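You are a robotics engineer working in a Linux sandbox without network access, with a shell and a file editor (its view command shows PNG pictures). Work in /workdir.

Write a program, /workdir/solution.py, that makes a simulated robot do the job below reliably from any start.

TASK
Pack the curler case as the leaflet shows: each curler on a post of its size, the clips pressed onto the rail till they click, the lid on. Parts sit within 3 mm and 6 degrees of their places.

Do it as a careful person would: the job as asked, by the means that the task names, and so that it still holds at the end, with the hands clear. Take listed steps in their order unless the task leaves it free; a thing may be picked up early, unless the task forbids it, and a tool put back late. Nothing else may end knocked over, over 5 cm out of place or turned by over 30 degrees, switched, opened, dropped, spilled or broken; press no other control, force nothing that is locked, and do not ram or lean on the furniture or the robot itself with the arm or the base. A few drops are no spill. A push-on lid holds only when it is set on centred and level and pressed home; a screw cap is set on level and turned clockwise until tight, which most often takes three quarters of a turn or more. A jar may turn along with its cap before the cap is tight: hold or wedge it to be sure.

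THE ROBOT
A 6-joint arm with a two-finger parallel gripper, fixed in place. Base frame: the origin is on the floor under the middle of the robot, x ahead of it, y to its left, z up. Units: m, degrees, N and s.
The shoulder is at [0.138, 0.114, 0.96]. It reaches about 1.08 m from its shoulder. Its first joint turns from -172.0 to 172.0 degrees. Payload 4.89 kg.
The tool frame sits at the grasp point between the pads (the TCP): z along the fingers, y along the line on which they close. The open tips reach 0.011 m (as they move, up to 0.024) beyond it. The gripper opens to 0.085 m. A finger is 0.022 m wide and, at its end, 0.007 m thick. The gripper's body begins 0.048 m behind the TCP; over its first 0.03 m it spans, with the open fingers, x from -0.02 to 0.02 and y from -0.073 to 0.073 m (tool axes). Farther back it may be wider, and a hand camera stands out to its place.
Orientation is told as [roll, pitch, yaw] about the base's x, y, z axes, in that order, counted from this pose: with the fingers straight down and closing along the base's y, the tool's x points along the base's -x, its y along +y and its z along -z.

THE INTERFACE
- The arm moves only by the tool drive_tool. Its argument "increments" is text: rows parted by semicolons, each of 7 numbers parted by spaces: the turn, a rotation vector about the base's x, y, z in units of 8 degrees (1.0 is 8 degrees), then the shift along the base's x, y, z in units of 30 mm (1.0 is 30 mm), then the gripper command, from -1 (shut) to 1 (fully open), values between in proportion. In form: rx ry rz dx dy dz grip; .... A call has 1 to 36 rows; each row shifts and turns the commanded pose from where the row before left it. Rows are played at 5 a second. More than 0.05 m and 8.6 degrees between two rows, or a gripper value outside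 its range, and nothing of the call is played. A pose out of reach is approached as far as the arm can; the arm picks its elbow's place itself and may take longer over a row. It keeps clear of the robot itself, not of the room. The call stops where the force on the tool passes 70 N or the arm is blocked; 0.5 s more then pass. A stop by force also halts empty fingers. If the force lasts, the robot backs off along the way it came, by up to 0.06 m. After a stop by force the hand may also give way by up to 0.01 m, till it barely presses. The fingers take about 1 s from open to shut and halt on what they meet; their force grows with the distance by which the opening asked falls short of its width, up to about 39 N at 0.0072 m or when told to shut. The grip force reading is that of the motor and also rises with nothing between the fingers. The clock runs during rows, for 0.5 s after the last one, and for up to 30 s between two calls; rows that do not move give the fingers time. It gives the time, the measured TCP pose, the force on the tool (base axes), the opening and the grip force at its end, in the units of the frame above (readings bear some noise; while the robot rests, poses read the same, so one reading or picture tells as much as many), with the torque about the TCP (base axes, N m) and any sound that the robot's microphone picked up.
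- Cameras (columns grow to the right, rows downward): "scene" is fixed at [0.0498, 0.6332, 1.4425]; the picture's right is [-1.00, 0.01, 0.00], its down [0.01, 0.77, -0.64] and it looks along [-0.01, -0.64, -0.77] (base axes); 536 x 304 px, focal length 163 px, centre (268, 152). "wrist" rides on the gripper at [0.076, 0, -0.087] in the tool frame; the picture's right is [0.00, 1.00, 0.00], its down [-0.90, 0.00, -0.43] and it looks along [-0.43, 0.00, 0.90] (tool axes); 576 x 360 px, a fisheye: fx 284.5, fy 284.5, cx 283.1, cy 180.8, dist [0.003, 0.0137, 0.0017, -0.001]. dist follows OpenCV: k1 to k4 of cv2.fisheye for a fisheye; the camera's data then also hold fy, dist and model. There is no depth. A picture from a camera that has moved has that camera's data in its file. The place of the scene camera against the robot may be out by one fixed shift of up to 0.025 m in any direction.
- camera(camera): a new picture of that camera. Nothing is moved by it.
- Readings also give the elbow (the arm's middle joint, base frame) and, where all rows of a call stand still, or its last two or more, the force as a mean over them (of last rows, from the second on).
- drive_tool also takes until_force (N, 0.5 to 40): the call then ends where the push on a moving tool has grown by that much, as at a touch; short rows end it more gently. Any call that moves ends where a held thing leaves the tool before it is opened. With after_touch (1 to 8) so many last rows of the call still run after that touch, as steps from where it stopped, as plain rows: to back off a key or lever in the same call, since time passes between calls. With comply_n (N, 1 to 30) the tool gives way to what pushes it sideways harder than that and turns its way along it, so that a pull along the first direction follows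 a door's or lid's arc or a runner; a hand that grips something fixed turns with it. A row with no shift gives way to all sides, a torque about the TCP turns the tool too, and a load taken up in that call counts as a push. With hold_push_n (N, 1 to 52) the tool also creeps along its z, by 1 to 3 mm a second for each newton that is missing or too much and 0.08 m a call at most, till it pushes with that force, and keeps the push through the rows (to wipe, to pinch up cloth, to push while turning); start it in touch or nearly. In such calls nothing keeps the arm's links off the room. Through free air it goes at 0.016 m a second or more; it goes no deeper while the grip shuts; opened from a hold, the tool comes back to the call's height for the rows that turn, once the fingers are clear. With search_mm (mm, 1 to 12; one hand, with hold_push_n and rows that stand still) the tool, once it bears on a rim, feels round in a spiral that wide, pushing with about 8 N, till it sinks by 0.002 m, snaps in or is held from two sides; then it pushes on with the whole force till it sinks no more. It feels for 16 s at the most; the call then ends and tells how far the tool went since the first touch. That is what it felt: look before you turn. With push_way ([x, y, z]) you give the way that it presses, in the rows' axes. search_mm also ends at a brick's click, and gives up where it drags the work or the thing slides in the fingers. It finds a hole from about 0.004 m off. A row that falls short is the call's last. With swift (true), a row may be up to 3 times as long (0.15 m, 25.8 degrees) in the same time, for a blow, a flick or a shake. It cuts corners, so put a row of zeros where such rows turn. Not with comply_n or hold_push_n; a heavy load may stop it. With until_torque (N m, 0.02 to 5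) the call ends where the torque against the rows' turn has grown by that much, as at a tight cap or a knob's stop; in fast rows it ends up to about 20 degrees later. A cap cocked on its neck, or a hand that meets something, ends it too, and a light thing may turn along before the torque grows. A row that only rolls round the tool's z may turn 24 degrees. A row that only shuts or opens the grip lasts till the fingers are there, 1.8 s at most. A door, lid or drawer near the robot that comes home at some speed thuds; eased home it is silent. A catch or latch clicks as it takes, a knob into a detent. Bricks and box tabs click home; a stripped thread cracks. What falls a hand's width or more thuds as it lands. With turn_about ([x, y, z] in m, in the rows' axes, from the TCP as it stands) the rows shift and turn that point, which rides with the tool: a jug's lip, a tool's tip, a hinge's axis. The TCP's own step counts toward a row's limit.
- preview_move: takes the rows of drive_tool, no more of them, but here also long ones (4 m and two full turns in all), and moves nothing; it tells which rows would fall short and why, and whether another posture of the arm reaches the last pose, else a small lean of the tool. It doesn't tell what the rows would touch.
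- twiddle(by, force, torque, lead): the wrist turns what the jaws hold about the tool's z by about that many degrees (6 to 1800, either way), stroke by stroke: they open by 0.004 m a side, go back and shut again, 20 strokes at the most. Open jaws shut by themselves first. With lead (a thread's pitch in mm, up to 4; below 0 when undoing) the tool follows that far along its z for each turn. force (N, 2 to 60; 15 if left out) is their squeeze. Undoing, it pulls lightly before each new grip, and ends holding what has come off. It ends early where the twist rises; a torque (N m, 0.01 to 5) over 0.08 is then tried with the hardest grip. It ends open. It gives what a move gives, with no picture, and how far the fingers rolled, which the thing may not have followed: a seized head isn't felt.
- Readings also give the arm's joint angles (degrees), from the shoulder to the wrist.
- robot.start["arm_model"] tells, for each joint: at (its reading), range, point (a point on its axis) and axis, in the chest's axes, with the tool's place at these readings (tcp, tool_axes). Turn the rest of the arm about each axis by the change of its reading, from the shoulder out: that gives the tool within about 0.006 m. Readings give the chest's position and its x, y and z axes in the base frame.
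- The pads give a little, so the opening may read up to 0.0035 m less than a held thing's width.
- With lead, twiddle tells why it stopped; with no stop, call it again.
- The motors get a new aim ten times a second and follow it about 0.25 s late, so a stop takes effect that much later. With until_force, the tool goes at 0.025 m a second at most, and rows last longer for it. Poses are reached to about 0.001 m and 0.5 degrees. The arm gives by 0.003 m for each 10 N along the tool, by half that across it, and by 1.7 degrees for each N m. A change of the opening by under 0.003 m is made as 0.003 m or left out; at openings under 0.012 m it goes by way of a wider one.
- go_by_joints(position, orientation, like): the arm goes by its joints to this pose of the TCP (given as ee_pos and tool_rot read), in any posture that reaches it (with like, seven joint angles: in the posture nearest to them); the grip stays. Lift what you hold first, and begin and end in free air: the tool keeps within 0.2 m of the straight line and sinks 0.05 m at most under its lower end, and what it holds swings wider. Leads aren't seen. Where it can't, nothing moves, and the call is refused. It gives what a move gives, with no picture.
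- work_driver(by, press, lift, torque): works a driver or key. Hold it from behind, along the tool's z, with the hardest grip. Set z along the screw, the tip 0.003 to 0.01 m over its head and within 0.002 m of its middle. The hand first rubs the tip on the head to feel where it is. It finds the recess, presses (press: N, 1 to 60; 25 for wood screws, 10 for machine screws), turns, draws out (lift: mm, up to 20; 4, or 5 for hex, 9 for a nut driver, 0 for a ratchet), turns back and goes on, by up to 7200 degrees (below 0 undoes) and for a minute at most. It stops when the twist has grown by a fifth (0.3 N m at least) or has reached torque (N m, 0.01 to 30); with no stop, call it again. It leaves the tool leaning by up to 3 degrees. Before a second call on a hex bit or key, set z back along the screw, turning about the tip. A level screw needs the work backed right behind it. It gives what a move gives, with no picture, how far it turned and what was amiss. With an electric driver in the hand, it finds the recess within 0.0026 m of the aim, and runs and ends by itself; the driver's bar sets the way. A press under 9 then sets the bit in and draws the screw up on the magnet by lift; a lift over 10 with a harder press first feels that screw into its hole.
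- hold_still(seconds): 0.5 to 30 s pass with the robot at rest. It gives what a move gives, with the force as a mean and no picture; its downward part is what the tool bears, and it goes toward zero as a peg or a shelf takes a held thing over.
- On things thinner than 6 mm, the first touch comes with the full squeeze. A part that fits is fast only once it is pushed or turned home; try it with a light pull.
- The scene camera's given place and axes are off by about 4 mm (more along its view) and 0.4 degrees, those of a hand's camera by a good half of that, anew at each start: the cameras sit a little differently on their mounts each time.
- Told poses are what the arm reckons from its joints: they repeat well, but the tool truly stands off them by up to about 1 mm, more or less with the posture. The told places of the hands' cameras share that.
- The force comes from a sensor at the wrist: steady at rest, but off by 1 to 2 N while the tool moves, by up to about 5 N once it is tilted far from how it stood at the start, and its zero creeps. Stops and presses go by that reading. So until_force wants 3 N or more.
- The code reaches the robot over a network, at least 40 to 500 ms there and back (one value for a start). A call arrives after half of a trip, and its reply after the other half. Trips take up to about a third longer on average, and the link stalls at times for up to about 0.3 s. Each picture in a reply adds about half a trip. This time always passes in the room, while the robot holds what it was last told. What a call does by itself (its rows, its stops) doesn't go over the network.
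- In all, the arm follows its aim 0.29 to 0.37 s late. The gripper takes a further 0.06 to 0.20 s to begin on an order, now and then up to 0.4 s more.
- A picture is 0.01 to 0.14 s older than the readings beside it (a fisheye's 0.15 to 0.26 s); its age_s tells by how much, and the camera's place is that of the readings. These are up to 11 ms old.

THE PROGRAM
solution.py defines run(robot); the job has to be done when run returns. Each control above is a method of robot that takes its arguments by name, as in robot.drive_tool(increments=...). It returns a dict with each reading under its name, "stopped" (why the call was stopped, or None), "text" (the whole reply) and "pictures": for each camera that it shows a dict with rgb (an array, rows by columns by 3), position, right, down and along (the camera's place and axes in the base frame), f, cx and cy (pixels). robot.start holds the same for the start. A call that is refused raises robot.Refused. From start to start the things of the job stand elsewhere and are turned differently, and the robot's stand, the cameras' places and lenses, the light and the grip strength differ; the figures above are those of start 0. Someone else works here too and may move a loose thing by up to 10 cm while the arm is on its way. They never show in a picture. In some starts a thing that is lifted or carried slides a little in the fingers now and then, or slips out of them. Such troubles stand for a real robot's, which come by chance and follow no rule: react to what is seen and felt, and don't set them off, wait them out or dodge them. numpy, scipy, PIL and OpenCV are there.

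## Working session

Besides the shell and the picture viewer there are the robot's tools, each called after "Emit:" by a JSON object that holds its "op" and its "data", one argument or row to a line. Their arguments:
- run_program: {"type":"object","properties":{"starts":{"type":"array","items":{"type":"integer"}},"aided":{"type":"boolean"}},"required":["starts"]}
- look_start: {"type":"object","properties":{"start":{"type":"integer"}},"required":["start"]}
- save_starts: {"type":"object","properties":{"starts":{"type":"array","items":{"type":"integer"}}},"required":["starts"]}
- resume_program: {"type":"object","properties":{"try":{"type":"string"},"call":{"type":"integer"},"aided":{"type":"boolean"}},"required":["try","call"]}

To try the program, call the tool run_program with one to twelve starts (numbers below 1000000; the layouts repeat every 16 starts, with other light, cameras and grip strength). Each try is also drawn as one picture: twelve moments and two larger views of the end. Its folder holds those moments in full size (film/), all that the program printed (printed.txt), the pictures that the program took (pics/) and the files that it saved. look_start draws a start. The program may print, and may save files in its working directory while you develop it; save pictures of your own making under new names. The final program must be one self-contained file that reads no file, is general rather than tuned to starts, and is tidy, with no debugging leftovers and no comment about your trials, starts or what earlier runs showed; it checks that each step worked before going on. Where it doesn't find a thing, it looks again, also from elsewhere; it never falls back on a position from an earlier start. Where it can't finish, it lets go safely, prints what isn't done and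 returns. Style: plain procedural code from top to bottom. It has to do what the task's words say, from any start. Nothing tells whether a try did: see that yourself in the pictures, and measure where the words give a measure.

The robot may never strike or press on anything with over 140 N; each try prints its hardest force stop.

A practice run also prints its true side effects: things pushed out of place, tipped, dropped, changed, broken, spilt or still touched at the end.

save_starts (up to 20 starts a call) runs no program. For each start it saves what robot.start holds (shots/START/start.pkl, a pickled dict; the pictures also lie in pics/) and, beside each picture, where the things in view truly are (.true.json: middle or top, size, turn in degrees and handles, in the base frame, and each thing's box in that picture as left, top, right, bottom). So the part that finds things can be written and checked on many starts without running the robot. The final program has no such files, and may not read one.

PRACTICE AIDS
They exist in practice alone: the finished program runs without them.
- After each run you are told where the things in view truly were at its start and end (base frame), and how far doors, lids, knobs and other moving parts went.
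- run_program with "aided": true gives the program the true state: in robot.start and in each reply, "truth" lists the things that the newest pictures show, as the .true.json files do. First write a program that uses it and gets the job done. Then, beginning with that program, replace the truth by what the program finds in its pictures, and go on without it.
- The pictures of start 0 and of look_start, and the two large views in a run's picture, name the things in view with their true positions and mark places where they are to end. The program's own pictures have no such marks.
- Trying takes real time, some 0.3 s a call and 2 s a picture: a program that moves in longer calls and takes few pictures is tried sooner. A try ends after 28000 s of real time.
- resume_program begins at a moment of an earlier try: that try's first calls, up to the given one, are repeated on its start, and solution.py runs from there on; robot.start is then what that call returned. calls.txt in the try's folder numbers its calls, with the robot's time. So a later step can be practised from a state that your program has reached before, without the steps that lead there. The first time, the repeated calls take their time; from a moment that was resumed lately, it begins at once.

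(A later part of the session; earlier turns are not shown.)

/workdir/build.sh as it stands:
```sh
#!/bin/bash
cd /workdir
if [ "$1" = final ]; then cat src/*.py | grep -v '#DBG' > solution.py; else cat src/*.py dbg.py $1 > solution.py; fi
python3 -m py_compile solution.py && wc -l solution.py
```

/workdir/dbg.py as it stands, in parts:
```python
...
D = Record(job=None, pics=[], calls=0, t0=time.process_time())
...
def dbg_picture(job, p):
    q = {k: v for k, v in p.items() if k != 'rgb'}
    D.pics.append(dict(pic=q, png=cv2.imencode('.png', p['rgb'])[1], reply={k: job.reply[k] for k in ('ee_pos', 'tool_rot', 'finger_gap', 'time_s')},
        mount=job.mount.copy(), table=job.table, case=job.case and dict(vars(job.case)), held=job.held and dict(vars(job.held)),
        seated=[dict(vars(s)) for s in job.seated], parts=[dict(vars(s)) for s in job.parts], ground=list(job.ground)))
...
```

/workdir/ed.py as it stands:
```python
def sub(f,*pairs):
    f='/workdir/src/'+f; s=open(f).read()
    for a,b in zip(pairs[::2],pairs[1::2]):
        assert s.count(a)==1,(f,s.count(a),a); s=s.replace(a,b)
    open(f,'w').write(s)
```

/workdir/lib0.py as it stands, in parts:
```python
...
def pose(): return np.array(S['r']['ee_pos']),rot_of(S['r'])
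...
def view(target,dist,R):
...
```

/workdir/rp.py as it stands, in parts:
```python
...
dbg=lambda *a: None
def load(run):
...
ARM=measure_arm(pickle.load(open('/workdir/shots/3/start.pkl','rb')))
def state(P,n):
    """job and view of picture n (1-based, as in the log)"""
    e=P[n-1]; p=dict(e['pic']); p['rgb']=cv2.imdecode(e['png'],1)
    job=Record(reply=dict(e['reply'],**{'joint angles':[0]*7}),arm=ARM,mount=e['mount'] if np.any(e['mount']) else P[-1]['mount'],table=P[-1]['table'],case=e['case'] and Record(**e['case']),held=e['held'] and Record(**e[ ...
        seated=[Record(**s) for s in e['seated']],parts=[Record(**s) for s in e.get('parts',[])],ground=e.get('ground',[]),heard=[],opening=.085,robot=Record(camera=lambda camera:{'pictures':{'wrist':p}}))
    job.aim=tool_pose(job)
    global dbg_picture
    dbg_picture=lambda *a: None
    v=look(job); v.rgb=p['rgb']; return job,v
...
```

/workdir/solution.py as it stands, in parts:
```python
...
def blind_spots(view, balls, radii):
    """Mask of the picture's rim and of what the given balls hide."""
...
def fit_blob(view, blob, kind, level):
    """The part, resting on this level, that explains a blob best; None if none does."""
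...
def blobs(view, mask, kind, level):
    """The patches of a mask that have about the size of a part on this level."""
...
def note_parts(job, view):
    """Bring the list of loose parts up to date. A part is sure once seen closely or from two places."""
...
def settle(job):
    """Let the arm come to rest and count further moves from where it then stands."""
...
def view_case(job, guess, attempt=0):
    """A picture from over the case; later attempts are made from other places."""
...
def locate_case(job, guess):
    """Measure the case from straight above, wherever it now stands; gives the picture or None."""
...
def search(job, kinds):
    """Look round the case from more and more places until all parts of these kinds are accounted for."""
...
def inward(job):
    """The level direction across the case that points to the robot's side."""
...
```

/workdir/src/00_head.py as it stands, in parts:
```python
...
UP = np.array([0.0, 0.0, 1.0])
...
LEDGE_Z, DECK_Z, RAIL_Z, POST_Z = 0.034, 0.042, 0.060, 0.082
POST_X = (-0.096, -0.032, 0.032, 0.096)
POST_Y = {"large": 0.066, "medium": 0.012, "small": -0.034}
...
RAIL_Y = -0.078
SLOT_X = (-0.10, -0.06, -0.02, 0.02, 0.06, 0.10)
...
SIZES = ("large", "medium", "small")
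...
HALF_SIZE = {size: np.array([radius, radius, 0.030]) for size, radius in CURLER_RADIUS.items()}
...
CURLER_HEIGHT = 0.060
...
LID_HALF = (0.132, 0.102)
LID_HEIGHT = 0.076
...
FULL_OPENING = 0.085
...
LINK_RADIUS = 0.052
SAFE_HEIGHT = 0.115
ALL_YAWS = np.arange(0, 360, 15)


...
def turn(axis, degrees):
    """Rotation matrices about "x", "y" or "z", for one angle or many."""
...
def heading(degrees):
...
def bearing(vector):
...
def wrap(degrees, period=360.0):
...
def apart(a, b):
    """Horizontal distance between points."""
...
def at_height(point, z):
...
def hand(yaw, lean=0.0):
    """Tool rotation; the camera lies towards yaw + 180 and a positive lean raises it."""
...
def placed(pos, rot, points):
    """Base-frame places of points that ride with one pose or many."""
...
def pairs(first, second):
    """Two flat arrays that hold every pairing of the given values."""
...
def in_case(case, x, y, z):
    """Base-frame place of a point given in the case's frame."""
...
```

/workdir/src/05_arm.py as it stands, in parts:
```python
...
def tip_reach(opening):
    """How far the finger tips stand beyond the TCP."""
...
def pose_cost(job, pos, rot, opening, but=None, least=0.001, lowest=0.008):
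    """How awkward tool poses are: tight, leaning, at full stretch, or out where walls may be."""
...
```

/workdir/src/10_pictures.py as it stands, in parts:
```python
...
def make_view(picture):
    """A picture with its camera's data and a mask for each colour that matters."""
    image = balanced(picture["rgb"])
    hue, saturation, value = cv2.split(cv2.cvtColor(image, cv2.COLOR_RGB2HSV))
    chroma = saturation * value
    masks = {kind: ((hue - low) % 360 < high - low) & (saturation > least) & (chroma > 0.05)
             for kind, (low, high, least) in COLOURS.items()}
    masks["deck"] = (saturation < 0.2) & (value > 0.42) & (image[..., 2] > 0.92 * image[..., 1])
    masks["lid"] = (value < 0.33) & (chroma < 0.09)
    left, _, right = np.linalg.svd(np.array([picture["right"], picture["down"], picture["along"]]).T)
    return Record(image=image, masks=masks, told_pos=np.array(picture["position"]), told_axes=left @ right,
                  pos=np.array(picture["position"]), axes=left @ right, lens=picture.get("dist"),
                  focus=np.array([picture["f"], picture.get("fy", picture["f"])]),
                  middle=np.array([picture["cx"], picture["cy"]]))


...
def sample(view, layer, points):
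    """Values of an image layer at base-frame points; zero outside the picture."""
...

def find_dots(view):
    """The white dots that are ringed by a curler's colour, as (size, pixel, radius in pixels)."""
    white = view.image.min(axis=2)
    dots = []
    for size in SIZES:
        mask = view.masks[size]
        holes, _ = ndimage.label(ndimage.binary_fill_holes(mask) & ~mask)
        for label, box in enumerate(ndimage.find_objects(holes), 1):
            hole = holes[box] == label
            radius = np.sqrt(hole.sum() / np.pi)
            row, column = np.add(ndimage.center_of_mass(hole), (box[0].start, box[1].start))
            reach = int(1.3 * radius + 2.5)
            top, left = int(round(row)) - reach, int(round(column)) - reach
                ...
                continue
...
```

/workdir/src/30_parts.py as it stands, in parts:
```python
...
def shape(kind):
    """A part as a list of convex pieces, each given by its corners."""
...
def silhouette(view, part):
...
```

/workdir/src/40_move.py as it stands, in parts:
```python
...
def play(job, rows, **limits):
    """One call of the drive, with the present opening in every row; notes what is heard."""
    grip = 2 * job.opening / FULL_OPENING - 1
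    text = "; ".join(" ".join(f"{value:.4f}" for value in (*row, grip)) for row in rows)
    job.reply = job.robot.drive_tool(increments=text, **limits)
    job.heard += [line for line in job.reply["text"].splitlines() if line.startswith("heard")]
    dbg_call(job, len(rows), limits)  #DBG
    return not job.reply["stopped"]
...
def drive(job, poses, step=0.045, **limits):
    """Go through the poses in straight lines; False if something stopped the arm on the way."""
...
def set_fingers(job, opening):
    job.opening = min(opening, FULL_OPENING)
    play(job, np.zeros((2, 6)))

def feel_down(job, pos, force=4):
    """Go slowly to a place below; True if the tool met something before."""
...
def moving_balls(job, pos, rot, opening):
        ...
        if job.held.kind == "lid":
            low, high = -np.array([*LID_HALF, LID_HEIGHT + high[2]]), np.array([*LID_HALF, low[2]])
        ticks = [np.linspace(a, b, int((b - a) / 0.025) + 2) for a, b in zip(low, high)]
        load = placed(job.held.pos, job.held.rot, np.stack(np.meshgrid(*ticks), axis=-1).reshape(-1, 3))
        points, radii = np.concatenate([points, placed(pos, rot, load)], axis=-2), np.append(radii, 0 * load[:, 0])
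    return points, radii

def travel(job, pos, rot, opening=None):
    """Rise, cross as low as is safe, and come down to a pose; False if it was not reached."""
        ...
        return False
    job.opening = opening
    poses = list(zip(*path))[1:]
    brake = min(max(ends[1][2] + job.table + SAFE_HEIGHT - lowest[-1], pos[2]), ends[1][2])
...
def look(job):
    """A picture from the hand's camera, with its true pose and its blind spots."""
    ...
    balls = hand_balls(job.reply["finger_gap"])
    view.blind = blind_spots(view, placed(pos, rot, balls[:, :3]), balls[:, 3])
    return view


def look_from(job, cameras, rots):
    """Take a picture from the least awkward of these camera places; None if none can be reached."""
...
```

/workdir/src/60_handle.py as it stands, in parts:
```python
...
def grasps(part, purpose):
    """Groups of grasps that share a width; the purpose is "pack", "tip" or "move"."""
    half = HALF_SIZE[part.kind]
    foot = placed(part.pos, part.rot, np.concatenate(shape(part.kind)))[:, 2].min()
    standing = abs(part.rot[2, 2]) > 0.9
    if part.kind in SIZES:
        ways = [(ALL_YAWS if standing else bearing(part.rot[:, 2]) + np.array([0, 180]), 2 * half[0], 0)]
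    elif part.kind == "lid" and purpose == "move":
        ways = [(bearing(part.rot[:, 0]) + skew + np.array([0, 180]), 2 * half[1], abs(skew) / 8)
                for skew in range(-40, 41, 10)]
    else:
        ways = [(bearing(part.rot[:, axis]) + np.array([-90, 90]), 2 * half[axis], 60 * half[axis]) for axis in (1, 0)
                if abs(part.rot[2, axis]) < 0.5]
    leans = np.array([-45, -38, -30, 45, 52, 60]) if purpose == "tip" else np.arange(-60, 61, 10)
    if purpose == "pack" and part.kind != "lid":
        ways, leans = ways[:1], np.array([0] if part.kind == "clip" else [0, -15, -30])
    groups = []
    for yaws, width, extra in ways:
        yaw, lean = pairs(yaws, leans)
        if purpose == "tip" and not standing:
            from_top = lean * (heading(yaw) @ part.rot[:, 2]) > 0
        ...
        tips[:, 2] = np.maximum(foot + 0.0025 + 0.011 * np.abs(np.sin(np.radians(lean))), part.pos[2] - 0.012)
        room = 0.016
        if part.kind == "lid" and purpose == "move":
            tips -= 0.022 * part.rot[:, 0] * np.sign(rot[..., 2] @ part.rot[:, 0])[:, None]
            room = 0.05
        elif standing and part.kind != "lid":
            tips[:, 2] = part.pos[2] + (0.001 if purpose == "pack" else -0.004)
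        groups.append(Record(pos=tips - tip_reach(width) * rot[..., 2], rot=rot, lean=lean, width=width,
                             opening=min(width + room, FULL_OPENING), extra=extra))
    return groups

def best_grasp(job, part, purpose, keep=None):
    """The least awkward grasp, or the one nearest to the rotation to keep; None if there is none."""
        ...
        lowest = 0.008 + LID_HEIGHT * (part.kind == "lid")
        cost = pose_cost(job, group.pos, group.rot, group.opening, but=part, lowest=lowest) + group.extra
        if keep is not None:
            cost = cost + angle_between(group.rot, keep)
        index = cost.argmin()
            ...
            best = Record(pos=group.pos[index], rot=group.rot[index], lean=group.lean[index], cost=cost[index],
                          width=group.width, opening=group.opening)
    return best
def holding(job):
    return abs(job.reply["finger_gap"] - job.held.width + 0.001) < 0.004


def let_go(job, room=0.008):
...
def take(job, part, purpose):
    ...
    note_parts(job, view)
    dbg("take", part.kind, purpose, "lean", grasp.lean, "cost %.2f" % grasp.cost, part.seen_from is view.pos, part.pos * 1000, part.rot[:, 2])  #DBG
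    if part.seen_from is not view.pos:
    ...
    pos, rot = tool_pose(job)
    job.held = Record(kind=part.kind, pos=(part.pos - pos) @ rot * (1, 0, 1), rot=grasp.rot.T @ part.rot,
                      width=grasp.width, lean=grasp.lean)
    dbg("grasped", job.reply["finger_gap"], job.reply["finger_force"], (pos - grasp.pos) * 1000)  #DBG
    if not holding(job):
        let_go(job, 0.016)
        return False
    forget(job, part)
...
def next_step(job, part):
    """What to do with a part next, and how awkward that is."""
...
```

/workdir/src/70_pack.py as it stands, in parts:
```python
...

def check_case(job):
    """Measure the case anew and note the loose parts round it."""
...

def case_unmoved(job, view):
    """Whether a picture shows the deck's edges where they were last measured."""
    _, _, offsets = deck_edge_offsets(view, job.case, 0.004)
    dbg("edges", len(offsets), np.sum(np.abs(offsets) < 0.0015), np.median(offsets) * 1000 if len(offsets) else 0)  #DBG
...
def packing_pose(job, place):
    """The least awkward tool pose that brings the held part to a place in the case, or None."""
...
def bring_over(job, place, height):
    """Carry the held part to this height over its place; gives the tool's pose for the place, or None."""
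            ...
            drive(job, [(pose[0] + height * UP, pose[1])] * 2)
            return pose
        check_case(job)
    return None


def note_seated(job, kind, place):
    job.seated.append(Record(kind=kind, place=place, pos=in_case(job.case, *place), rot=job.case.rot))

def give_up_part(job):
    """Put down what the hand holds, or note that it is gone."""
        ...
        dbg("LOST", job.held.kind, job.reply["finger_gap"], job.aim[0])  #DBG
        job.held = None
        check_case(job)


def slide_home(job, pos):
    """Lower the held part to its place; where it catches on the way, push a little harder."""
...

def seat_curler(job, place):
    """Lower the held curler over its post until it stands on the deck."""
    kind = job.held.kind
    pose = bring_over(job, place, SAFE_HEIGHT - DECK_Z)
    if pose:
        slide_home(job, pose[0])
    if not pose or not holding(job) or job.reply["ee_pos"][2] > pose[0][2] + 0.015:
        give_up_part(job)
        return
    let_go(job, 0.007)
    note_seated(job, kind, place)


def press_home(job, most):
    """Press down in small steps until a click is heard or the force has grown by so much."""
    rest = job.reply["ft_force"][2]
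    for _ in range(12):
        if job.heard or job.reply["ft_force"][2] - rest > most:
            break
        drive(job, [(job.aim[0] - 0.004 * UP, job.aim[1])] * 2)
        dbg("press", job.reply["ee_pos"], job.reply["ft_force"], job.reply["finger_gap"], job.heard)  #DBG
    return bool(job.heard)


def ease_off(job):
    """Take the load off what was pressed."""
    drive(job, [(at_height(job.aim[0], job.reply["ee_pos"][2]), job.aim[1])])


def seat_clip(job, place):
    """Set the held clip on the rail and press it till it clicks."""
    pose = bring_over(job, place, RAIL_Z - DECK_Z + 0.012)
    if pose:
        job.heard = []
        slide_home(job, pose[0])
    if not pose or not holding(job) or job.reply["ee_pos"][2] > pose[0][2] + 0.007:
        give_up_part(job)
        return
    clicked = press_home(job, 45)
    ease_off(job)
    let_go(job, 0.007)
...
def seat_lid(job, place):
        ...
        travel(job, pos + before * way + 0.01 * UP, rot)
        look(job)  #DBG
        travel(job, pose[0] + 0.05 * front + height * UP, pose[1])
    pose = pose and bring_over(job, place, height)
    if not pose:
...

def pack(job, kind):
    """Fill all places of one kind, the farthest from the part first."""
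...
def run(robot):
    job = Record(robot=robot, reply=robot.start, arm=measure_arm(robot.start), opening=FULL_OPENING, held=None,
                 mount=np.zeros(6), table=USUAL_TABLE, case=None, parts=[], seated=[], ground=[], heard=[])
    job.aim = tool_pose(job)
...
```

```bash
cd /workdir && cat > e5.py <<'EOF'
from ed import sub
sub('10_pictures.py','(value < 0.33) & (chroma < 0.09)','(value < 0.45) & (chroma < 0.1)')
sub('10_pictures.py','''def find_dots(view):''','''def shows_dot(view, top):
    """Whether a curler's light dot is seen at this point."""
    inner, outer = (sample(view, view.image.min(axis=2), top + radius * heading(ALL_YAWS)) for radius in (0.002, 0.009))
    return inner.min() > 1.15 * np.percentile(outer, 80) + 0.04


def find_dots(view):''')
sub('60_handle.py','''    half = HALF_SIZE[part.kind]
    foot = placed(part.pos, part.rot, np.concatenate(shape(part.kind)))[:, 2].min()
    standing = abs(part.rot[2, 2]) > 0.9
    if part.kind in SIZES:
        ways = [(ALL_YAWS if standing else bearing(part.rot[:, 2]) + np.array([0, 180]), 2 * half[0], 0)]
    elif part.kind == "lid" and purpose == "move":
        ways = [(bearing(part.rot[:, 0]) + skew + np.array([0, 180]), 2 * half[1], abs(skew) / 8)
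                for skew in range(-40, 41, 10)]
    else:
        ways = [(bearing(part.rot[:, axis]) + np.array([-90, 90]), 2 * half[axis], 60 * half[axis]) for axis in (1, 0)
                if abs(part.rot[2, axis]) < 0.5]
    leans = np.array([-45, -38, -30, 45, 52, 60]) if purpose == "tip" else np.arange(-60, 61, 10)
    if purpose == "pack" and part.kind != "lid":
        ways, leans = ways[:1], np.array([0] if part.kind == "clip" else [0, -15, -30])
    groups = []
    for yaws, width, extra in ways:
        yaw, lean = pairs(yaws, leans)
''','''    half, corners = HALF_SIZE[part.kind], placed(part.pos, part.rot, np.concatenate(shape(part.kind)))
    foot, standing = corners[:, 2].min(), abs(part.rot[2, 2]) > 0.9
    axes = {"lid": (1,), "clip": (1, 0, 2)}.get(part.kind, (0, 2))
    axes = [axis for axis in axes if abs(part.rot[2, axis]) < 0.5 and (axis < 2 or purpose == "move")]
    leans = np.array([-45, -38, -30, 45, 52, 60]) if purpose == "tip" else np.arange(-60, 61, 10)
    if purpose == "pack" and part.kind != "lid":
        axes, leans = axes[:1], np.array([0] if part.kind == "clip" else [0, -15, -30])
    round_top = standing and part.kind in SIZES
    skews = (0, -12, 12, -24, 24, -36, 36) if purpose == "move" and not round_top else (0,)
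    groups = []
    for axis, skew in zip(*pairs(axes, skews)):
        across = bearing(part.rot[:, axis]) + skew
        yaw, lean = pairs(ALL_YAWS if round_top else across + np.array([-90, 90]), leans)
''')
sub('60_handle.py','''        room = 0.016
        if part.kind == "lid" and purpose == "move":
            tips -= 0.022 * part.rot[:, 0] * np.sign(rot[..., 2] @ part.rot[:, 0])[:, None]
            room = 0.05
''','''        opening = np.ptp(corners @ heading(across)) + 0.016
        if part.kind == "lid" and purpose == "move":
            tips -= 0.022 * part.rot[:, 0] * np.sign(rot[..., 2] @ part.rot[:, 0])[:, None]
''')
sub('60_handle.py','''        groups.append(Record(pos=tips - tip_reach(width) * rot[..., 2], rot=rot, lean=lean, width=width,
                             opening=min(width + room, FULL_OPENING), extra=extra))
''','''        groups.append(Record(pos=tips - tip_reach(2 * half[axis]) * rot[..., 2], rot=rot, lean=lean, skew=skew,
                             width=2 * half[axis], opening=min(opening, FULL_OPENING)))
''')
sub('60_handle.py','''        cost = pose_cost(job, group.pos, group.rot, group.opening, but=part, lowest=lowest) + group.extra
''','''        cost = pose_cost(job, group.pos, group.rot, group.opening, but=part, lowest=lowest)
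        cost += 30 * group.width + abs(group.skew) / 8
''')
sub('60_handle.py','''width=group.width, opening=group.opening)''','''width=group.width, opening=group.opening, skew=group.skew)''')
sub('60_handle.py','''    return abs(job.reply["finger_gap"] - job.held.width + 0.001) < 0.004
''','''    return job.reply["finger_gap"] > 0.004
''')
sub('60_handle.py','''    job.held = Record(kind=part.kind, pos=(part.pos - pos) @ rot * (1, 0, 1), rot=grasp.rot.T @ part.rot,
                      width=grasp.width, lean=grasp.lean)
''','''    job.held = Record(kind=part.kind, pos=(part.pos - pos) @ rot * (1, 0, 1), width=job.reply["finger_gap"],
                      rot=grasp.rot.T @ turn("z", grasp.skew) @ part.rot, lean=grasp.lean)
''')
sub('60_handle.py','''    if not holding(job):
        let_go(job, 0.016)
''','''    if not holding(job) or purpose != "move" and abs(job.held.width - grasp.width + 0.001) > 0.004:
        let_go(job, 0.016)
''')
sub('60_handle.py','''"lean", grasp.lean, "cost''','''"lean", grasp.lean, "skew", grasp.skew, "w", grasp.width, "cost''')
sub('70_pack.py','''    """Whether a picture shows the deck's edges where they were last measured."""
''','''    """Whether a picture shows the deck's edges, or the curlers under the lid, where they last were."""
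    if job.held.kind == "lid":
        dbg("dots", [int(shows_dot(view, part.pos + UP * CURLER_HEIGHT / 2)) for part in job.seated])  #DBG
        return sum(shows_dot(view, part.pos + UP * CURLER_HEIGHT / 2) for part in job.seated) >= 3
''')
sub('70_pack.py','''            return pose
        check_case(job)
    return None
''','''            return pose
        if job.held.kind == "lid":
            break
        check_case(job)
    return None
''')
EOF
python3 e5.py && ./build.sh && python3 t15.py 2>&1 | grep -c True; cat > t18.py <<'EOF'
exec(open('rp.py').read().split("if __name__")[0])
for run in ('011_start3','011_start5'):
    P=load(run); job,v=state(P,len(P))
    for part in job.parts:
        g=best_grasp(job,part,'move'); print(run,part.kind,next_step(job,part),g and (g.lean,g.skew,g.width,g.opening,g.cost))
for run,ns in (('011_start0',(20,25,52,64,95,99,104)),('011_start11',(84,85,86,90)),('011_start5',(87,31,37,43))):
    P=load(run)
    for n in ns:
        job,v=state(P,n)
        pl=[(x,POST_Y[s],DECK_Z+CURLER_HEIGHT) for s in SIZES for x in POST_X]
        print(run,n,len(job.seated),[int(shows_dot(v,in_case(job.case,*p))) for p in pl],[int(shows_dot(v,in_case(job.case,*p)+(.004,0,0))) for p in pl])
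EOF
python3 t18.py; grep -n "" runs/011_start0/calls.txt | awk -F'[: ]' '1' | sed -n '455,475p' | cut -c1-120
```

```text
1282 solution.py
388
011_start3 clip ('move', np.float64(15.844444675387738)) (np.int64(-40), np.int64(12), np.float64(0.026), np.float64(0.04716827497786845), np.float64(6.844444675387738))
011_start3 lid ('pack', np.float64(4.989604869731474)) (np.int64(-30), np.int64(0), np.float64(0.018), np.float64(0.034000000000000016), np.float64(1.806320573175591))
011_start5 clip ('move', np.float64(8.062852718650873)) (np.int64(0), np.int64(0), np.float64(0.037), np.float64(0.05299999999999992), np.float64(2.0628527186508734))
011_start5 lid ('pack', np.float64(5.993664161978547)) (np.int64(-10), np.int64(0), np.float64(0.018), np.float64(0.03400000000000007), np.float64(2.4370982757790727))
011_start0 20 1 [1, 0, 0, 0, 0, 0, 0, 0, 0, 0, 0, 0] [0, 0, 0, 0, 0, 0, 0, 0, 0, 0, 0, 0]
011_start0 25 2 [1, 0, 0, 1, 0, 0, 0, 0, 0, 0, 0, 0] [0, 0, 0, 0, 0, 0, 0, 0, 0, 0, 0, 0]
011_start0 52 11 [1, 1, 1, 1, 1, 1, 1, 1, 1, 1, 1, 0] [1, 0, 1, 0, 0, 1, 0, 0, 1, 1, 1, 0]
011_start0 64 13 [1, 1, 1, 1, 1, 1, 1, 1, 1, 1, 1, 1] [1, 1, 1, 1, 1, 1, 1, 0, 1, 1, 1, 0]
011_start0 95 18 [1, 1, 1, 1, 1, 1, 1, 1, 1, 1, 1, 1] [1, 0, 1, 0, 0, 1, 0, 0, 1, 1, 1, 0]
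011_start0 99 18 [1, 1, 1, 1, 0, 0, 1, 1, 0, 1, 1, 0] [0, 0, 0, 0, 0, 0, 0, 0, 0, 0, 0, 0]
011_start0 104 18 [1, 1, 1, 1, 1, 1, 1, 1, 1, 1, 1, 1] [0, 0, 0, 0, 0, 0, 0, 0, 0, 0, 0, 0]
011_start11 84 18 [0, 0, 0, 0, 0, 0, 0, 0, 0, 0, 0, 0] [0, 0, 0, 0, 0, 0, 0, 0, 0, 0, 0, 0]
011_start11 85 18 [0, 0, 1, 1, 0, 0, 0, 1, 0, 0, 0, 0] [0, 0, 0, 0, 0, 0, 0, 0, 0, 0, 0, 0]
011_start11 86 18 [1, 0, 0, 1, 1, 0, 0, 1, 1, 1, 1, 1] [0, 0, 0, 0, 0, 0, 0, 0, 0, 0, 0, 0]
011_start11 90 18 [1, 1, 1, 1, 1, 1, 1, 1, 1, 1, 1, 1] [0, 0, 0, 0, 0, 0, 0, 1, 0, 0, 1, 0]
011_start5 87 17 [1, 1, 1, 1, 1, 1, 1, 1, 1, 1, 1, 1] [1, 1, 0, 0, 1, 0, 0, 0, 1, 0, 0, 0]
011_start5 31 4 [0, 0, 0, 0, 0, 0, 0, 0, 0, 0, 0, 0] [0, 0, 0, 0, 0, 0, 0, 0, 0, 0, 0, 0]
011_start5 37 6 [0, 0, 0, 0, 0, 0, 0, 0, 0, 0, 0, 0] [0, 0, 0, 0, 0, 0, 0, 0, 0, 0, 0, 0]
011_start5 43 8 [0, 0, 0, 0, 0, 0, 0, 0, 0, 0, 0, 0] [0, 0, 0, 0, 0, 0, 0, 0, 0, 0, 0, 0]
455:455 812.8 s drive_tool
456:456 814.3 s drive_tool
457:457 815.7 s drive_tool
458:458 819.0 s drive_tool
459:459 820.3 s drive_tool
460:460 820.5 s camera
461:461 823.8 s drive_tool
462:462 826.7 s drive_tool
463:463 827.9 s drive_tool
464:464 828.2 s camera
465:465 830.0 s drive_tool
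466:466 833.5 s drive_tool
467:467 835.3 s drive_tool
468:468 836.7 s drive_tool
469:469 839.0 s drive_tool
470:470 840.2 s drive_tool
471:471 840.5 s camera
472:472 842.3 s drive_tool
473:473 843.9 s drive_tool
474:474 845.6 s drive_tool
475:475 846.8 s drive_tool
```

```bash
cd /workdir && cat > resume.py <<'EOF'
"""resume.py RUN N [extra.py]: build solution.py so that it goes on from picture N of that run"""
import sys,pickle,glob,base64,os,zlib,re
run,n=sys.argv[1],int(sys.argv[2])
d=glob.glob(f'/workdir/runs/{run}')[0]; P=pickle.load(open(d+'/pics.pkl','rb'))
e={k:v for k,v in P[n-1].items() if k not in('png','pic')}
import numpy as np
def plain(x):
    if isinstance(x,np.ndarray): return ('__a',x.tolist())
    if isinstance(x,np.generic): return x.item()
    if isinstance(x,dict): return {k:plain(v) for k,v in x.items()}
    if isinstance(x,list): return [plain(v) for v in x]
    if isinstance(x,tuple): return tuple(plain(v) for v in x)
    return x
s=int(re.search(r'start(\d+)',run).group(1))
exec(open('/workdir/solution.py').read().split('import pickle, time')[0])
e['arm']=e.get('arm') or vars(measure_arm(pickle.load(open(f'/workdir/shots/{s}/start.pkl','rb'))))
open('/workdir/x2.py','w').write(f'''
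inf=np.inf
def _un(x):
    if isinstance(x,tuple) and x and x[0]=='__a': return np.array(x[1])
    if isinstance(x,dict): return {{k:_un(v) for k,v in x.items()}}
    if isinstance(x,list): return [_un(v) for v in x]
    return x
_E=_un({plain(e)!r})
measure_arm=lambda start: Record(**_E['arm'])
def dbg_start(job):
    D.job=job; D.pics=[]
_start=dbg_start
def survey(job):
    job.mount,job.table,job.case,job.ground=_E['mount'],_E['table'],Record(**_E['case']),_E['ground']
    job.seated=[Record(**s) for s in _E['seated']]; job.parts=[Record(**s) for s in _E['parts']]
    job.held=_E['held'] and Record(**_E['held']); job.opening=0 if job.held else _E['reply']['finger_gap']
    settle(job)
    if not job.held: check_case(job)
'''+(open(sys.argv[3]).read() if len(sys.argv)>3 else ''))
os.system('/workdir/build.sh /workdir/x2.py')
cams=[l.split() for l in open(d+'/calls.txt') if 'camera' in l]
print('picture',n,'is call',cams[n-1],'-> resume at call',int(cams[n-1][0])-1)
EOF
python3 - <<'EOF'
import re
s=open('/workdir/dbg.py').read()
s=s.replace("mount=job.mount.copy(),","arm=dict(vars(job.arm)), mount=job.mount.copy(),")
open('/workdir/dbg.py','w').write(s)
s=open('/workdir/rp.py').read()
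s=s.replace("arm=ARM,","arm=Record(**e['arm']) if 'arm' in e else ARM,")
open('/workdir/rp.py','w').write(s)
EOF
cat > e6.py <<'EOF'
from ed import sub
sub('70_pack.py','''    let_go(job, 0.016)
    note_seated(job, "lid", place)
''','''    let_go(job, 0.016)
    dbg("lid at", (job.reply["ee_pos"] - pose[0]) * 1000, job.heard)  #DBG
    note_seated(job, "lid", place)
    view_case(job, job.case)  #DBG
''')
EOF
python3 e6.py; python3 resume.py 011_start0 95
```

```text
1302 solution.py
picture 95 is call ['555', '986.2', 's', 'camera'] -> resume at call 554
```

Emit:
{"op": "resume_program", "data": {
  "try": "011_start0",
  "call": 554
}}

```text
start 0: the program crashed; ended at 987 s after 2 calls; force stops 0; side effects: none; picture: runs/012_start0/film.png
truly, at the start (base frame, m): curler case middle [0.553, 0.257, 0.781], turned -46.0 degrees; large curler middle [0.674, -0.111, 0.77], turned 102.0 degrees; large curler middle [0.625, 0.416, 0.77], turned 153.0 degrees; large curler middle [0.921, 0.17, 0.77], turned 102.0 degrees; large curler middle [0.737, 0.343, 0.77], turned -113.0 degrees; medium curler middle [0.534, 0.027, 0.77], turned 127.0 degrees; medium curler middle [0.805, 0.133, 0.77], turned 136.0 degrees; medium curler middle [0.729, 0.171, 0.77], turned -163.0 degrees; medium curler middle [0.82, 0.224, 0.77], turned 35.0 degrees; small curler middle [0.895, -0.046, 0.77], turned 146.0 degrees; small curler middle [0.679, 0.1, 0.77], turned 63.0 degrees; small curler middle [0.784, 0.025, 0.77], turned 81.0 degrees; small curler middle [0.602, 0.006, 0.77], turned 71.0 degrees; curler case lid middle [0.345, 0.522, 0.791], turned 147.0 degrees; curler clip middle [0.31, 0.302, 0.748], turned -19.0 degrees; curler clip middle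 [0.207, 0.386, 0.748], turned -61.0 degrees
truly, at the end (base frame, m): curler case middle [0.553, 0.256, 0.781], turned -46.0 degrees; large curler middle [0.534, 0.371, 0.812], turned 146.0 degrees; large curler middle [0.667, 0.232, 0.812], turned 137.0 degrees; large curler middle [0.578, 0.325, 0.812], turned 146.0 degrees; large curler middle [0.623, 0.278, 0.812], turned -115.0 degrees; medium curler middle [0.495, 0.334, 0.812], turned 171.0 degrees; medium curler middle [0.584, 0.241, 0.812], turned 153.0 degrees; medium curler middle [0.627, 0.195, 0.812], turned -133.0 degrees; medium curler middle [0.539, 0.288, 0.812], turned 49.0 degrees; small curler middle [0.595, 0.164, 0.812], turned -171.0 degrees; small curler middle [0.551, 0.209, 0.812], turned 79.0 degrees; small curler middle [0.461, 0.302, 0.812], turned 110.0 degrees; small curler middle [0.506, 0.255, 0.812], turned 99.0 degrees; curler case lid middle [0.345, 0.522, 0.791], turned 147.0 degrees; curler clip middle [0.483, 0.217, 0.801], turned 134.0 degrees; curler clip middle [0.566, 0.13, 0.801], turned -46.0 degrees
Not finished: 1.0047 is not a number from -1 to 1. Not in place: 1 x lid.
Traceback (most recent call last):
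  File "solution.py", line 1253, in run
    withdraw(job)
    ~~~~~~~~^^^^^
  File "solution.py", line 1237, in withdraw
    drive(job, [(at_height(pos, max(pos[2], job.table + 0.28)), rot)], step=0.03)
    ~~~~~^^^^^^^^^^^^^^^^^^^^^^^^^^^^^^^^^^^^^^^^^^^^^^^^^^^^^^^^^^^^^^^^^^^^^^^^
  File "solution.py", line 630, in drive
    went = all(play(job, rows[first:first + 36], **limits) for first in range(0, len(rows), 36))
  File "solution.py", line 630, in <genexpr>
    went = all(play(job, rows[first:first + 36], **limits) for first in range(0, len(rows), 36))
               ~~~~^^^^^^^^^^^^^^^^^^^^^^^^^^^^^^^^^^^^^^^
  File "solution.py", line 610, in play
    job.reply = job.robot.drive_tool(increments=text, **limits)
                ~~~~~~~~~~~~~~~~~~~~^^^^^^^^^^^^^^^^^^^^^^^^^^^
Refused: 1.0047 is not a number from -1 to 1
```

```bash
cd /workdir && cat > e7.py <<'EOF'
from ed import sub
sub('40_move.py','grip = 2 * job.opening / FULL_OPENING - 1','grip = min(2 * job.opening / FULL_OPENING - 1, 1)')
sub('40_move.py','''    job.opening = min(opening, FULL_OPENING)
    play''','''    job.opening = opening
    play''')
EOF
python3 e7.py; python3 resume.py 011_start0 95; grep -n "grip = " solution.py
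```

```text
1302 solution.py
picture 95 is call ['555', '986.2', 's', 'camera'] -> resume at call 554
608:    grip = min(2 * job.opening / FULL_OPENING - 1, 1)
```

Emit:
{"op": "resume_program", "data": {
  "try": "011_start0",
  "call": 554
}}

```text
start 0: the program ran to its end; ended at 1045 s after 41 calls; force stops 0; side effects: none; picture: runs/013_start0/film.png
truly, at the start (base frame, m): curler case middle [0.553, 0.257, 0.781], turned -46.0 degrees; large curler middle [0.674, -0.111, 0.77], turned 102.0 degrees; large curler middle [0.625, 0.416, 0.77], turned 153.0 degrees; large curler middle [0.921, 0.17, 0.77], turned 102.0 degrees; large curler middle [0.737, 0.343, 0.77], turned -113.0 degrees; medium curler middle [0.534, 0.027, 0.77], turned 127.0 degrees; medium curler middle [0.805, 0.133, 0.77], turned 136.0 degrees; medium curler middle [0.729, 0.171, 0.77], turned -163.0 degrees; medium curler middle [0.82, 0.224, 0.77], turned 35.0 degrees; small curler middle [0.895, -0.046, 0.77], turned 146.0 degrees; small curler middle [0.679, 0.1, 0.77], turned 63.0 degrees; small curler middle [0.784, 0.025, 0.77], turned 81.0 degrees; small curler middle [0.602, 0.006, 0.77], turned 71.0 degrees; curler case lid middle [0.345, 0.522, 0.791], turned 147.0 degrees; curler clip middle [0.31, 0.302, 0.748], turned -19.0 degrees; curler clip middle [0.207, 0.386, 0.748], turned -61.0 degrees
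truly, at the end (base frame, m): curler case middle [0.553, 0.256, 0.781], turned -46.0 degrees; large curler middle [0.534, 0.371, 0.812], turned 146.0 degrees; large curler middle [0.667, 0.232, 0.812], turned 137.0 degrees; large curler middle [0.578, 0.325, 0.812], turned 146.0 degrees; large curler middle [0.623, 0.278, 0.812], turned -115.0 degrees; medium curler middle [0.495, 0.334, 0.812], turned 171.0 degrees; medium curler middle [0.584, 0.241, 0.812], turned 153.0 degrees; medium curler middle [0.628, 0.195, 0.812], turned -133.0 degrees; medium curler middle [0.54, 0.288, 0.812], turned 49.0 degrees; small curler middle [0.595, 0.164, 0.812], turned -171.0 degrees; small curler middle [0.551, 0.209, 0.812], turned 79.0 degrees; small curler middle [0.462, 0.302, 0.812], turned 110.0 degrees; small curler middle [0.506, 0.255, 0.812], turned 99.0 degrees; curler case lid middle [0.552, 0.256, 0.825], turned 134.0 degrees; curler clip middle [0.483, 0.217, 0.801], turned 134.0 degrees; curler clip middle [0.566, 0.13, 0.801], turned -46.0 degrees
The case is packed and its lid is on.
```

```bash
cd /workdir && cut -c1-200 runs/013_start0/log.txt; python3 rp.py 013_start0 3 3 4 5 6 7 8
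```

```text
[989.5 p1] case (array([551.87 , 255.571, 739.202]), np.float64(-46.147539949132835))
[993.9 p2] parts {'large': (0, 0), 'medium': (0, 0), 'small': (0, 0), 'clip': (0, 0), 'lid': (1, 1)}
[998.7 p3] take lid pack lean 0 skew 0 w 0.018 cost 0.97 True [345.45  522.18  828.202] [0. 0. 1.]
[1005.2 p3] grasped 0.018 38.3 [-0.25   0.12   0.136]
[1018.9 p5] dots [1, 1, 1, 1, 0, 0, 1, 1, 0, 1, 1, 0, 0, 0, 0, 0, 0, 0]
[1025.8 p5] down lid True [0.42 0.53 0.  ] [1.3, 0.2, -2.9] 0.018
[1027.4 p6] press [0.5523, 0.2562, 0.876] [-0.1, 0.1, 5.1] 0.018 []
[1028.7 p6] press [0.5523, 0.2562, 0.876] [-0.6, -1.2, 16.2] 0.018 []
[1030.1 p6] press [0.5523, 0.2562, 0.876] [-2.5, -1.1, 24.5] 0.018 []
[1031.4 p6] press [0.5523, 0.2562, 0.876] [-4.3, -1.7, 34.3] 0.018 []
[1032.6 p6] press [0.5523, 0.2563, 0.874] [-4.8, -1.8, 37.9] 0.018 []
[1033.9 p6] press [0.5524, 0.2562, 0.8732] [-7.0, -2.1, 46.4] 0.018 []
[1036.6 p6] lid at [-0.38  0.13 -2.8 ] []
[1044.0 p8] END calls 33 cpu 2
```

View /workdir/v/a.png

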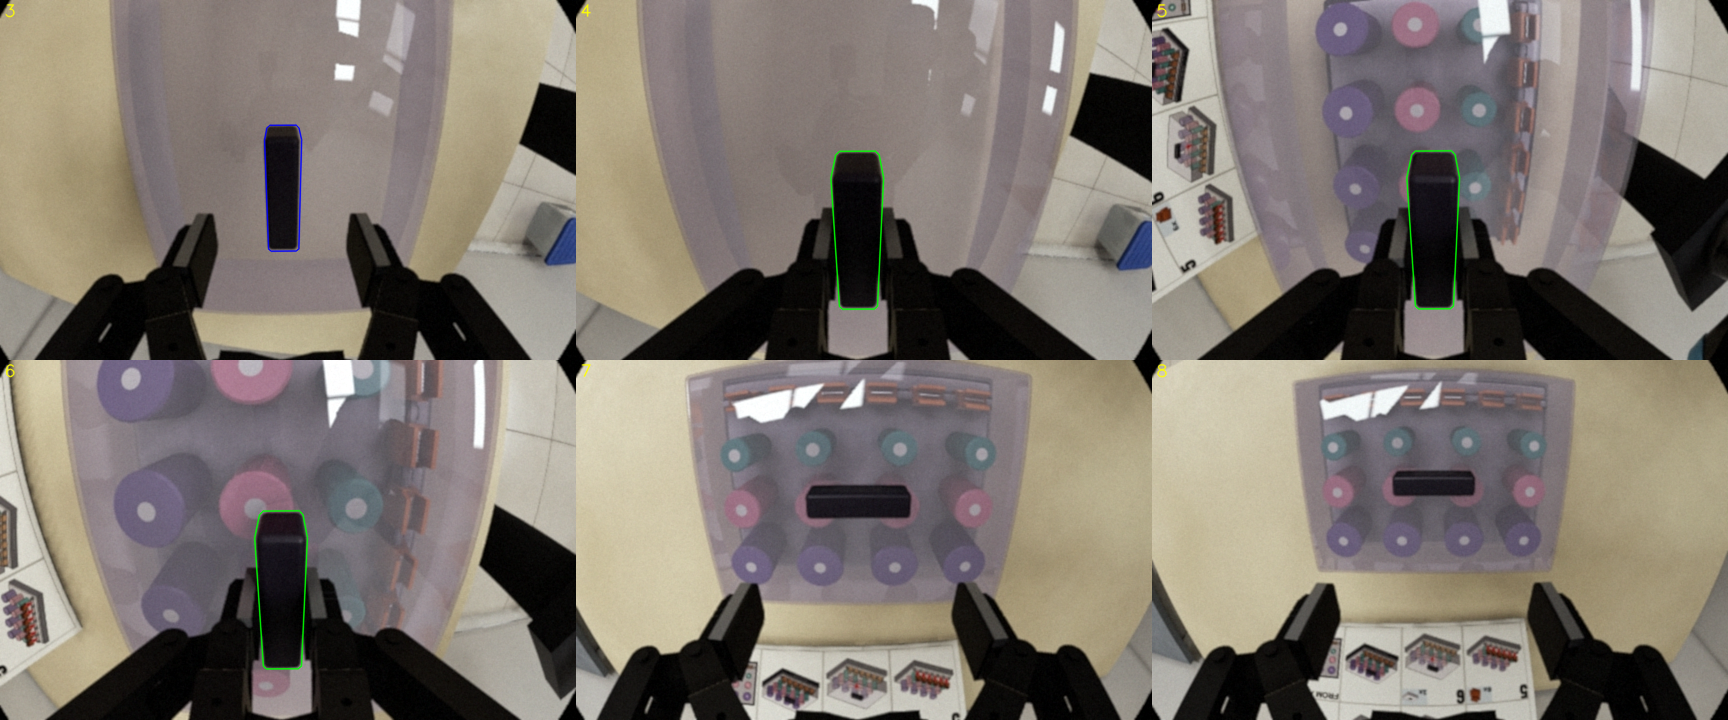

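```bash
cd /workdir && grep -h -B1 -A1 "HEARD" runs/011_start{5,11}/log.txt | grep press | cut -c1-100 | sed -n '1,4p;13,18p'; cat > t19.py <<'EOF'
exec(open('rp.py').read().split("if __name__")[0])
import re
for run in ('011_start0','011_start5','011_start11','011_start3'):
    P=load(run)
    ns=[int(m) for m in re.findall(r'p(\d+)\] case \(',open(f'runs/{run}/log.txt').read())][1:]
    yes=[];no=[];cy=[];cn=[]
    for n in ns:
        job,v=state(P,n)
        pl=[s.place for s in job.seated]
        for x in SLOT_X:
            p=(x, RAIL_Y, DECK_Z + HALF_SIZE["clip"][2]); part=Record(kind='clip',pos=in_case(job.case,*p),rot=job.case.rot)
            d=silhouette(v,part)&~v.blind
            for s in job.seated:
                if s.kind in SIZES: d&=~silhouette(v,s)
            (yes if p in pl else no).append((round(v.masks['clip'][d].mean(),2),d.sum()))
        for s in SIZES:
            for x in POST_X:
                p=(x,POST_Y[s],DECK_Z+CURLER_HEIGHT/2); top=in_case(job.case,*p)+UP*.03
                (cy if p in pl else cn).append((bool(shows_dot(v,top)),round(float(sample(v,v.masks[s],top+.009*heading(ALL_YAWS)).mean()),2)))
    print(run,'clip yes',sorted(yes)[:4],'no',sorted(no)[-3:],'curler yes',sorted(cy)[:3],'no',sorted(cn)[-3:])
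EOF
python3 t19.py 2>&1 | sed 's/np.float64//g;s/np.int64//g'
```

```text
[519.9 p60] press [0.6675, 0.1723, 0.8263] [-1.3, -0.7, 17.4] 0.0155 []
[521.0 p60] press [0.6674, 0.1719, 0.8255] [-2.8, -0.8, 24.8] 0.0155 ['heard: snap']
[580.3 p65] press [0.6679, -0.0254, 0.8263] [-2.9, 1.2, 10.7] 0.0155 []
[581.4 p65] press [0.6679, -0.0253, 0.8253] [-4.6, 2.4, 17.1] 0.0155 ['heard: snap']
[603.3 p56] press [0.4933, 0.5383, 0.8284] [0.2, -0.9, 16.5] 0.0156 []
[604.6 p56] press [0.4931, 0.538, 0.8272] [-3.8, -4.7, 23.9] 0.0156 ['heard: snap']
[673.2 p61] press [0.4918, 0.4979, 0.8261] [0.0, -0.9, 8.5] 0.0156 []
[674.5 p61] press [0.4914, 0.498, 0.8251] [-0.2, -1.8, 15.2] 0.0156 ['heard: snap']
[749.1 p66] press [0.4909, 0.4574, 0.827] [-0.2, -0.4, 17.8] 0.0156 []
[750.6 p66] press [0.4903, 0.4576, 0.8257] [-5.3, -0.2, 25.3] 0.0156 ['heard: snap']
011_start0 clip yes [((0.58), (820)), ((0.59), (812)), ((0.59), (821)), ((0.59), (824))] no [((0.0), (823)), ((0.0), (824)), ((0.0), (825))] curler yes [(True, 1.0), (True, 1.0), (True, 1.0)] no [(False, 0.17), (False, 0.18), (False, 0.19)]
011_start5 clip yes [((0.86), (839)), ((0.87), (829)), ((0.87), (837)), ((0.88), (832))] no [((0.02), (837)), ((0.02), (886)), ((0.02), (896))] curler yes [(True, 1.0), (True, 1.0), (True, 1.0)] no [(False, 0.0), (False, 0.01), (False, 0.01)]
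011_start11 clip yes [((0.66), (767)), ((0.66), (776)), ((0.69), (752)), ((0.72), (775))] no [((0.0), (779)), ((0.0), (779)), ((0.0), (780))] curler yes [(True, 1.0), (True, 1.0), (True, 1.0)] no [(False, 0.19), (False, 0.19), (False, 0.22)]
011_start3 clip yes [((0.67), (795)), ((0.67), (799)), ((0.68), (789)), ((0.68), (790))] no [((0.0), (798)), ((0.0), (801)), ((0.0), (804))] curler yes [(True, 1.0), (True, 1.0), (True, 1.0)] no [(False, 0.18), (False, 0.19), (False, 0.19)]
```

```bash
cd /workdir && cat > e8.py <<'EOF'
from ed import sub
sub('40_move.py','''    job.heard += [line for line in job.reply["text"].splitlines() if line.startswith("heard")]
''','''    job.clicked |= "heard: snap" in job.reply["text"]
''')
sub('40_move.py','''low, high = -np.array([*LID_HALF, LID_HEIGHT + high[2]]), np.array([*LID_HALF, low[2]])
''','''low, high = -np.array([*LID_HALF, LID_HEIGHT + high[2]]), np.array([*LID_HALF, low[2]])
''')
sub('40_move.py','''        points, radii = np.concatenate([points, placed(pos, rot, load)], axis=-2), np.append(radii, 0 * load[:, 0])
''','''        points = np.concatenate([points, placed(pos, rot, load) - SLIDE_ROOM * UP], axis=-2)
        radii = np.append(radii, np.zeros(len(load)))
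''')
sub('40_move.py','''    view.blind = blind_spots(view, placed(pos, rot, balls[:, :3]), balls[:, 3])
''','''    view.blind = blind_spots(view, placed(pos, rot, balls[:, :3]), balls[:, 3])
    if job.held:
        held = Record(kind=job.held.kind, pos=pos + rot @ job.held.pos, rot=rot @ job.held.rot)
        view.blind |= ndimage.binary_dilation(silhouette(view, held), iterations=12)
''')
sub('00_head.py','''SAFE_HEIGHT = 0.115
''','''SAFE_HEIGHT = 0.115
SLIDE_ROOM = 0.008
''')
s=open('src/70_pack.py').read()
a=s.index('def check_case'); b=s.index('def case_unmoved')
s=s[:a]+'''def places_for(kind):
    """Where the parts of a kind belong, in the case's frame."""
    if kind in SIZES:
        return [(x, POST_Y[kind], DECK_Z + CURLER_HEIGHT / 2) for x in POST_X]
    if kind == "clip":
        return [(x, RAIL_Y, DECK_Z + HALF_SIZE["clip"][2]) for x in SLOT_X]
    return [(0, 0, LEDGE_Z + LID_HEIGHT + HALF_SIZE["lid"][2])]


def free_places(job, kind):
    return [place for place in places_for(kind) if place not in [part.place for part in job.seated]]


def in_place(job, kind, place):
    return Record(kind=kind, place=place, pos=in_case(job.case, *place), rot=job.case.rot)


def shows_seated(view, part, otherwise):
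    """Whether a picture shows a curler or clip at its place; `otherwise` if the place is hidden."""
    drawn = silhouette(view, part)
    if not drawn.any() or view.blind[drawn].mean() > 0.1:
        return otherwise
    if part.kind == "clip":
        return view.masks["clip"][drawn].mean() > 0.3
    top = part.pos + UP * CURLER_HEIGHT / 2
    return shows_dot(view, top) and sample(view, view.masks[part.kind], top + 0.009 * heading(ALL_YAWS)).mean() > 0.6


def check_case(job):
    """Measure the case anew, see which parts sit in it, and note the loose ones round it."""
    view = locate_case(job, job.case)
    if not view:
        raise RuntimeError("the case is no longer in sight")
    filled_places = [part.place for part in job.seated]
    parts = [in_place(job, size, place) for size in SIZES for place in places_for(size)]
    parts += [part for part in job.seated if part.kind == "clip"]
    job.seated = [part for part in parts if shows_seated(view, part, part.place in filled_places)]
    if set(filled_places) != {part.place for part in job.seated}: dbg("SEATED CHANGED", set(filled_places) - {part.place for part in job.seated}, {part.place for part in job.seated} - set(filled_places))  #DBG
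    note_parts(job, view)


'''+s[b:]
a=s.index('def note_seated'); b=s.index('def give_up_part')
s=s[:a]+s[b:]
a=s.index('def seat_curler'); b=s.index('def pack(')
s=s[:a]+'''def seat_curler(job, place):
    """Lower the held curler over its post until it stands on the deck."""
    pose = bring_over(job, place, SAFE_HEIGHT + SLIDE_ROOM - DECK_Z)
    if pose:
        slide_home(job, pose[0])
    if pose and holding(job) and job.reply["ee_pos"][2] < pose[0][2] + 0.028:
        job.seated.append(in_place(job, job.held.kind, place))
        let_go(job, 0.007)
    else:
        give_up_part(job)


def press_home(job, most):
    """Press down in small steps until a click, the given force or a slip, then take the load off."""
    rest, start = job.reply["ft_force"][2], job.reply["ee_pos"][2]
    for _ in range(10):
        if job.clicked or job.reply["ft_force"][2] - rest > most or job.reply["ee_pos"][2] < start - 0.005:
            break
        drive(job, [(job.aim[0] - 0.004 * UP, job.aim[1])] * 2)
        dbg("press", job.reply["ee_pos"], job.reply["ft_force"], job.reply["finger_gap"], job.clicked)  #DBG
    drive(job, [(at_height(job.aim[0], job.reply["ee_pos"][2]), job.aim[1])])


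def press_with_tips(job, part, yaws, most):
    """Press on a seated part with the shut finger tips; True if its top then is at the right height."""
    pos = part.pos + UP * (HALF_SIZE[part.kind][2] + tip_reach(0))
    rots = job.case.rot @ hand(np.array(yaws))
    rot = rots[pose_cost(job, np.tile(pos, (len(rots), 1)), rots, 0, but=part).argmin()]
    if not travel(job, pos + 0.015 * UP, rot, 0) or not feel_down(job, pos - 0.005 * UP):
        return False
    press_home(job, most)
    dbg("TIPS", part.kind, (job.reply["ee_pos"] - pos) * 1000, job.clicked)  #DBG
    return job.reply["ee_pos"][2] < pos[2] + (0.0025 if part.kind == "lid" else 0.0007)


def seat_clip(job, place):
    """Set the held clip on the rail and press it till it clicks."""
    pose = bring_over(job, place, RAIL_Z - DECK_Z + SLIDE_ROOM + 0.012)
    job.clicked = False
    if pose:
        slide_home(job, pose[0])
    if not (pose and holding(job) and (job.clicked or job.reply["ee_pos"][2] < pose[0][2] + 0.007)):
        give_up_part(job)
        return
    press_home(job, 40)
    let_go(job, 0.007)
    job.seated.append(in_place(job, "clip", place))
    if not (job.clicked or press_with_tips(job, job.seated[-1], (90, 270), 55) or job.clicked):
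        job.seated.pop()


def lid_is_home(job, lid):
    """Whether the lid is seen over the middle of the case and is felt to be right down."""
    view, level = view_case(job, job.case), job.table + LEDGE_Z
    fits = [fit_blob(view, blob, "lid", level) for blob in blobs(view, view.masks["lid"], "lid", level)] if view else []
    dbg("lid seen", [((fit.pos - lid.pos) * 1000, wrap(bearing(fit.rot[:, 0]) - bearing(lid.rot[:, 0]), 180), fit.match) for fit in fits if fit])  #DBG
    centred = any(apart(fit.pos, lid.pos) < 0.005 and abs(fit.rot[:, 0] @ lid.rot[:, 1]) < 0.06 for fit in fits if fit)
    return centred and press_with_tips(job, lid, (0, 90, 180, 270), 35)


def seat_lid(job, place):
    """Carry the lid round by the robot's side, lower it over the case and press it home."""
    pos, rot = job.aim
    front = inward(job)
    way = front + 0.5 * heading(bearing(job.arm.shoulder - pos))
    before = max((job.case.pos - pos) @ front + 0.04, 0.02) / (way @ front)
    pose = packing_pose(job, place)
    height = SAFE_HEIGHT + SLIDE_ROOM + 0.005 - LEDGE_Z
    if pose:
        travel(job, pos + before * way + 0.015 * UP, rot)
        travel(job, pose[0] + 0.05 * front + height * UP, pose[1])
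    pose = pose and bring_over(job, place, height)
    if not pose:
        raise RuntimeError("the lid could not be brought over the case")
    slide_home(job, pose[0])
    look(job)  #DBG
    let_go(job, 0.016)
    job.clicked = False
    job.seated.append(in_place(job, "lid", place))
    if not lid_is_home(job, job.seated[-1]):
        job.seated.pop()
        raise RuntimeError("the lid does not sit right")


'''+s[b:]
s=s.replace('ground=[], heard=[])','ground=[], clicked=False)')
s=s.replace('''        job.held = None
        check_case(job)
''','''        look(job)  #DBG
        job.held = None
''')
open('src/70_pack.py','w').write(s)
EOF
python3 e8.py && sed -i 's/heard=\[\],opening/clicked=False,opening/' rp.py && ./build.sh && grep -n "heard\|note_seated\|ease_off" solution.py
```

```text
1319 solution.py
608:    """One call of the drive, with the present opening in every row; notes what is heard."""
612:    job.clicked |= "heard: snap" in job.reply["text"]
1301:    h = [l for l in job.reply['text'].splitlines() if l.startswith('heard')]
```

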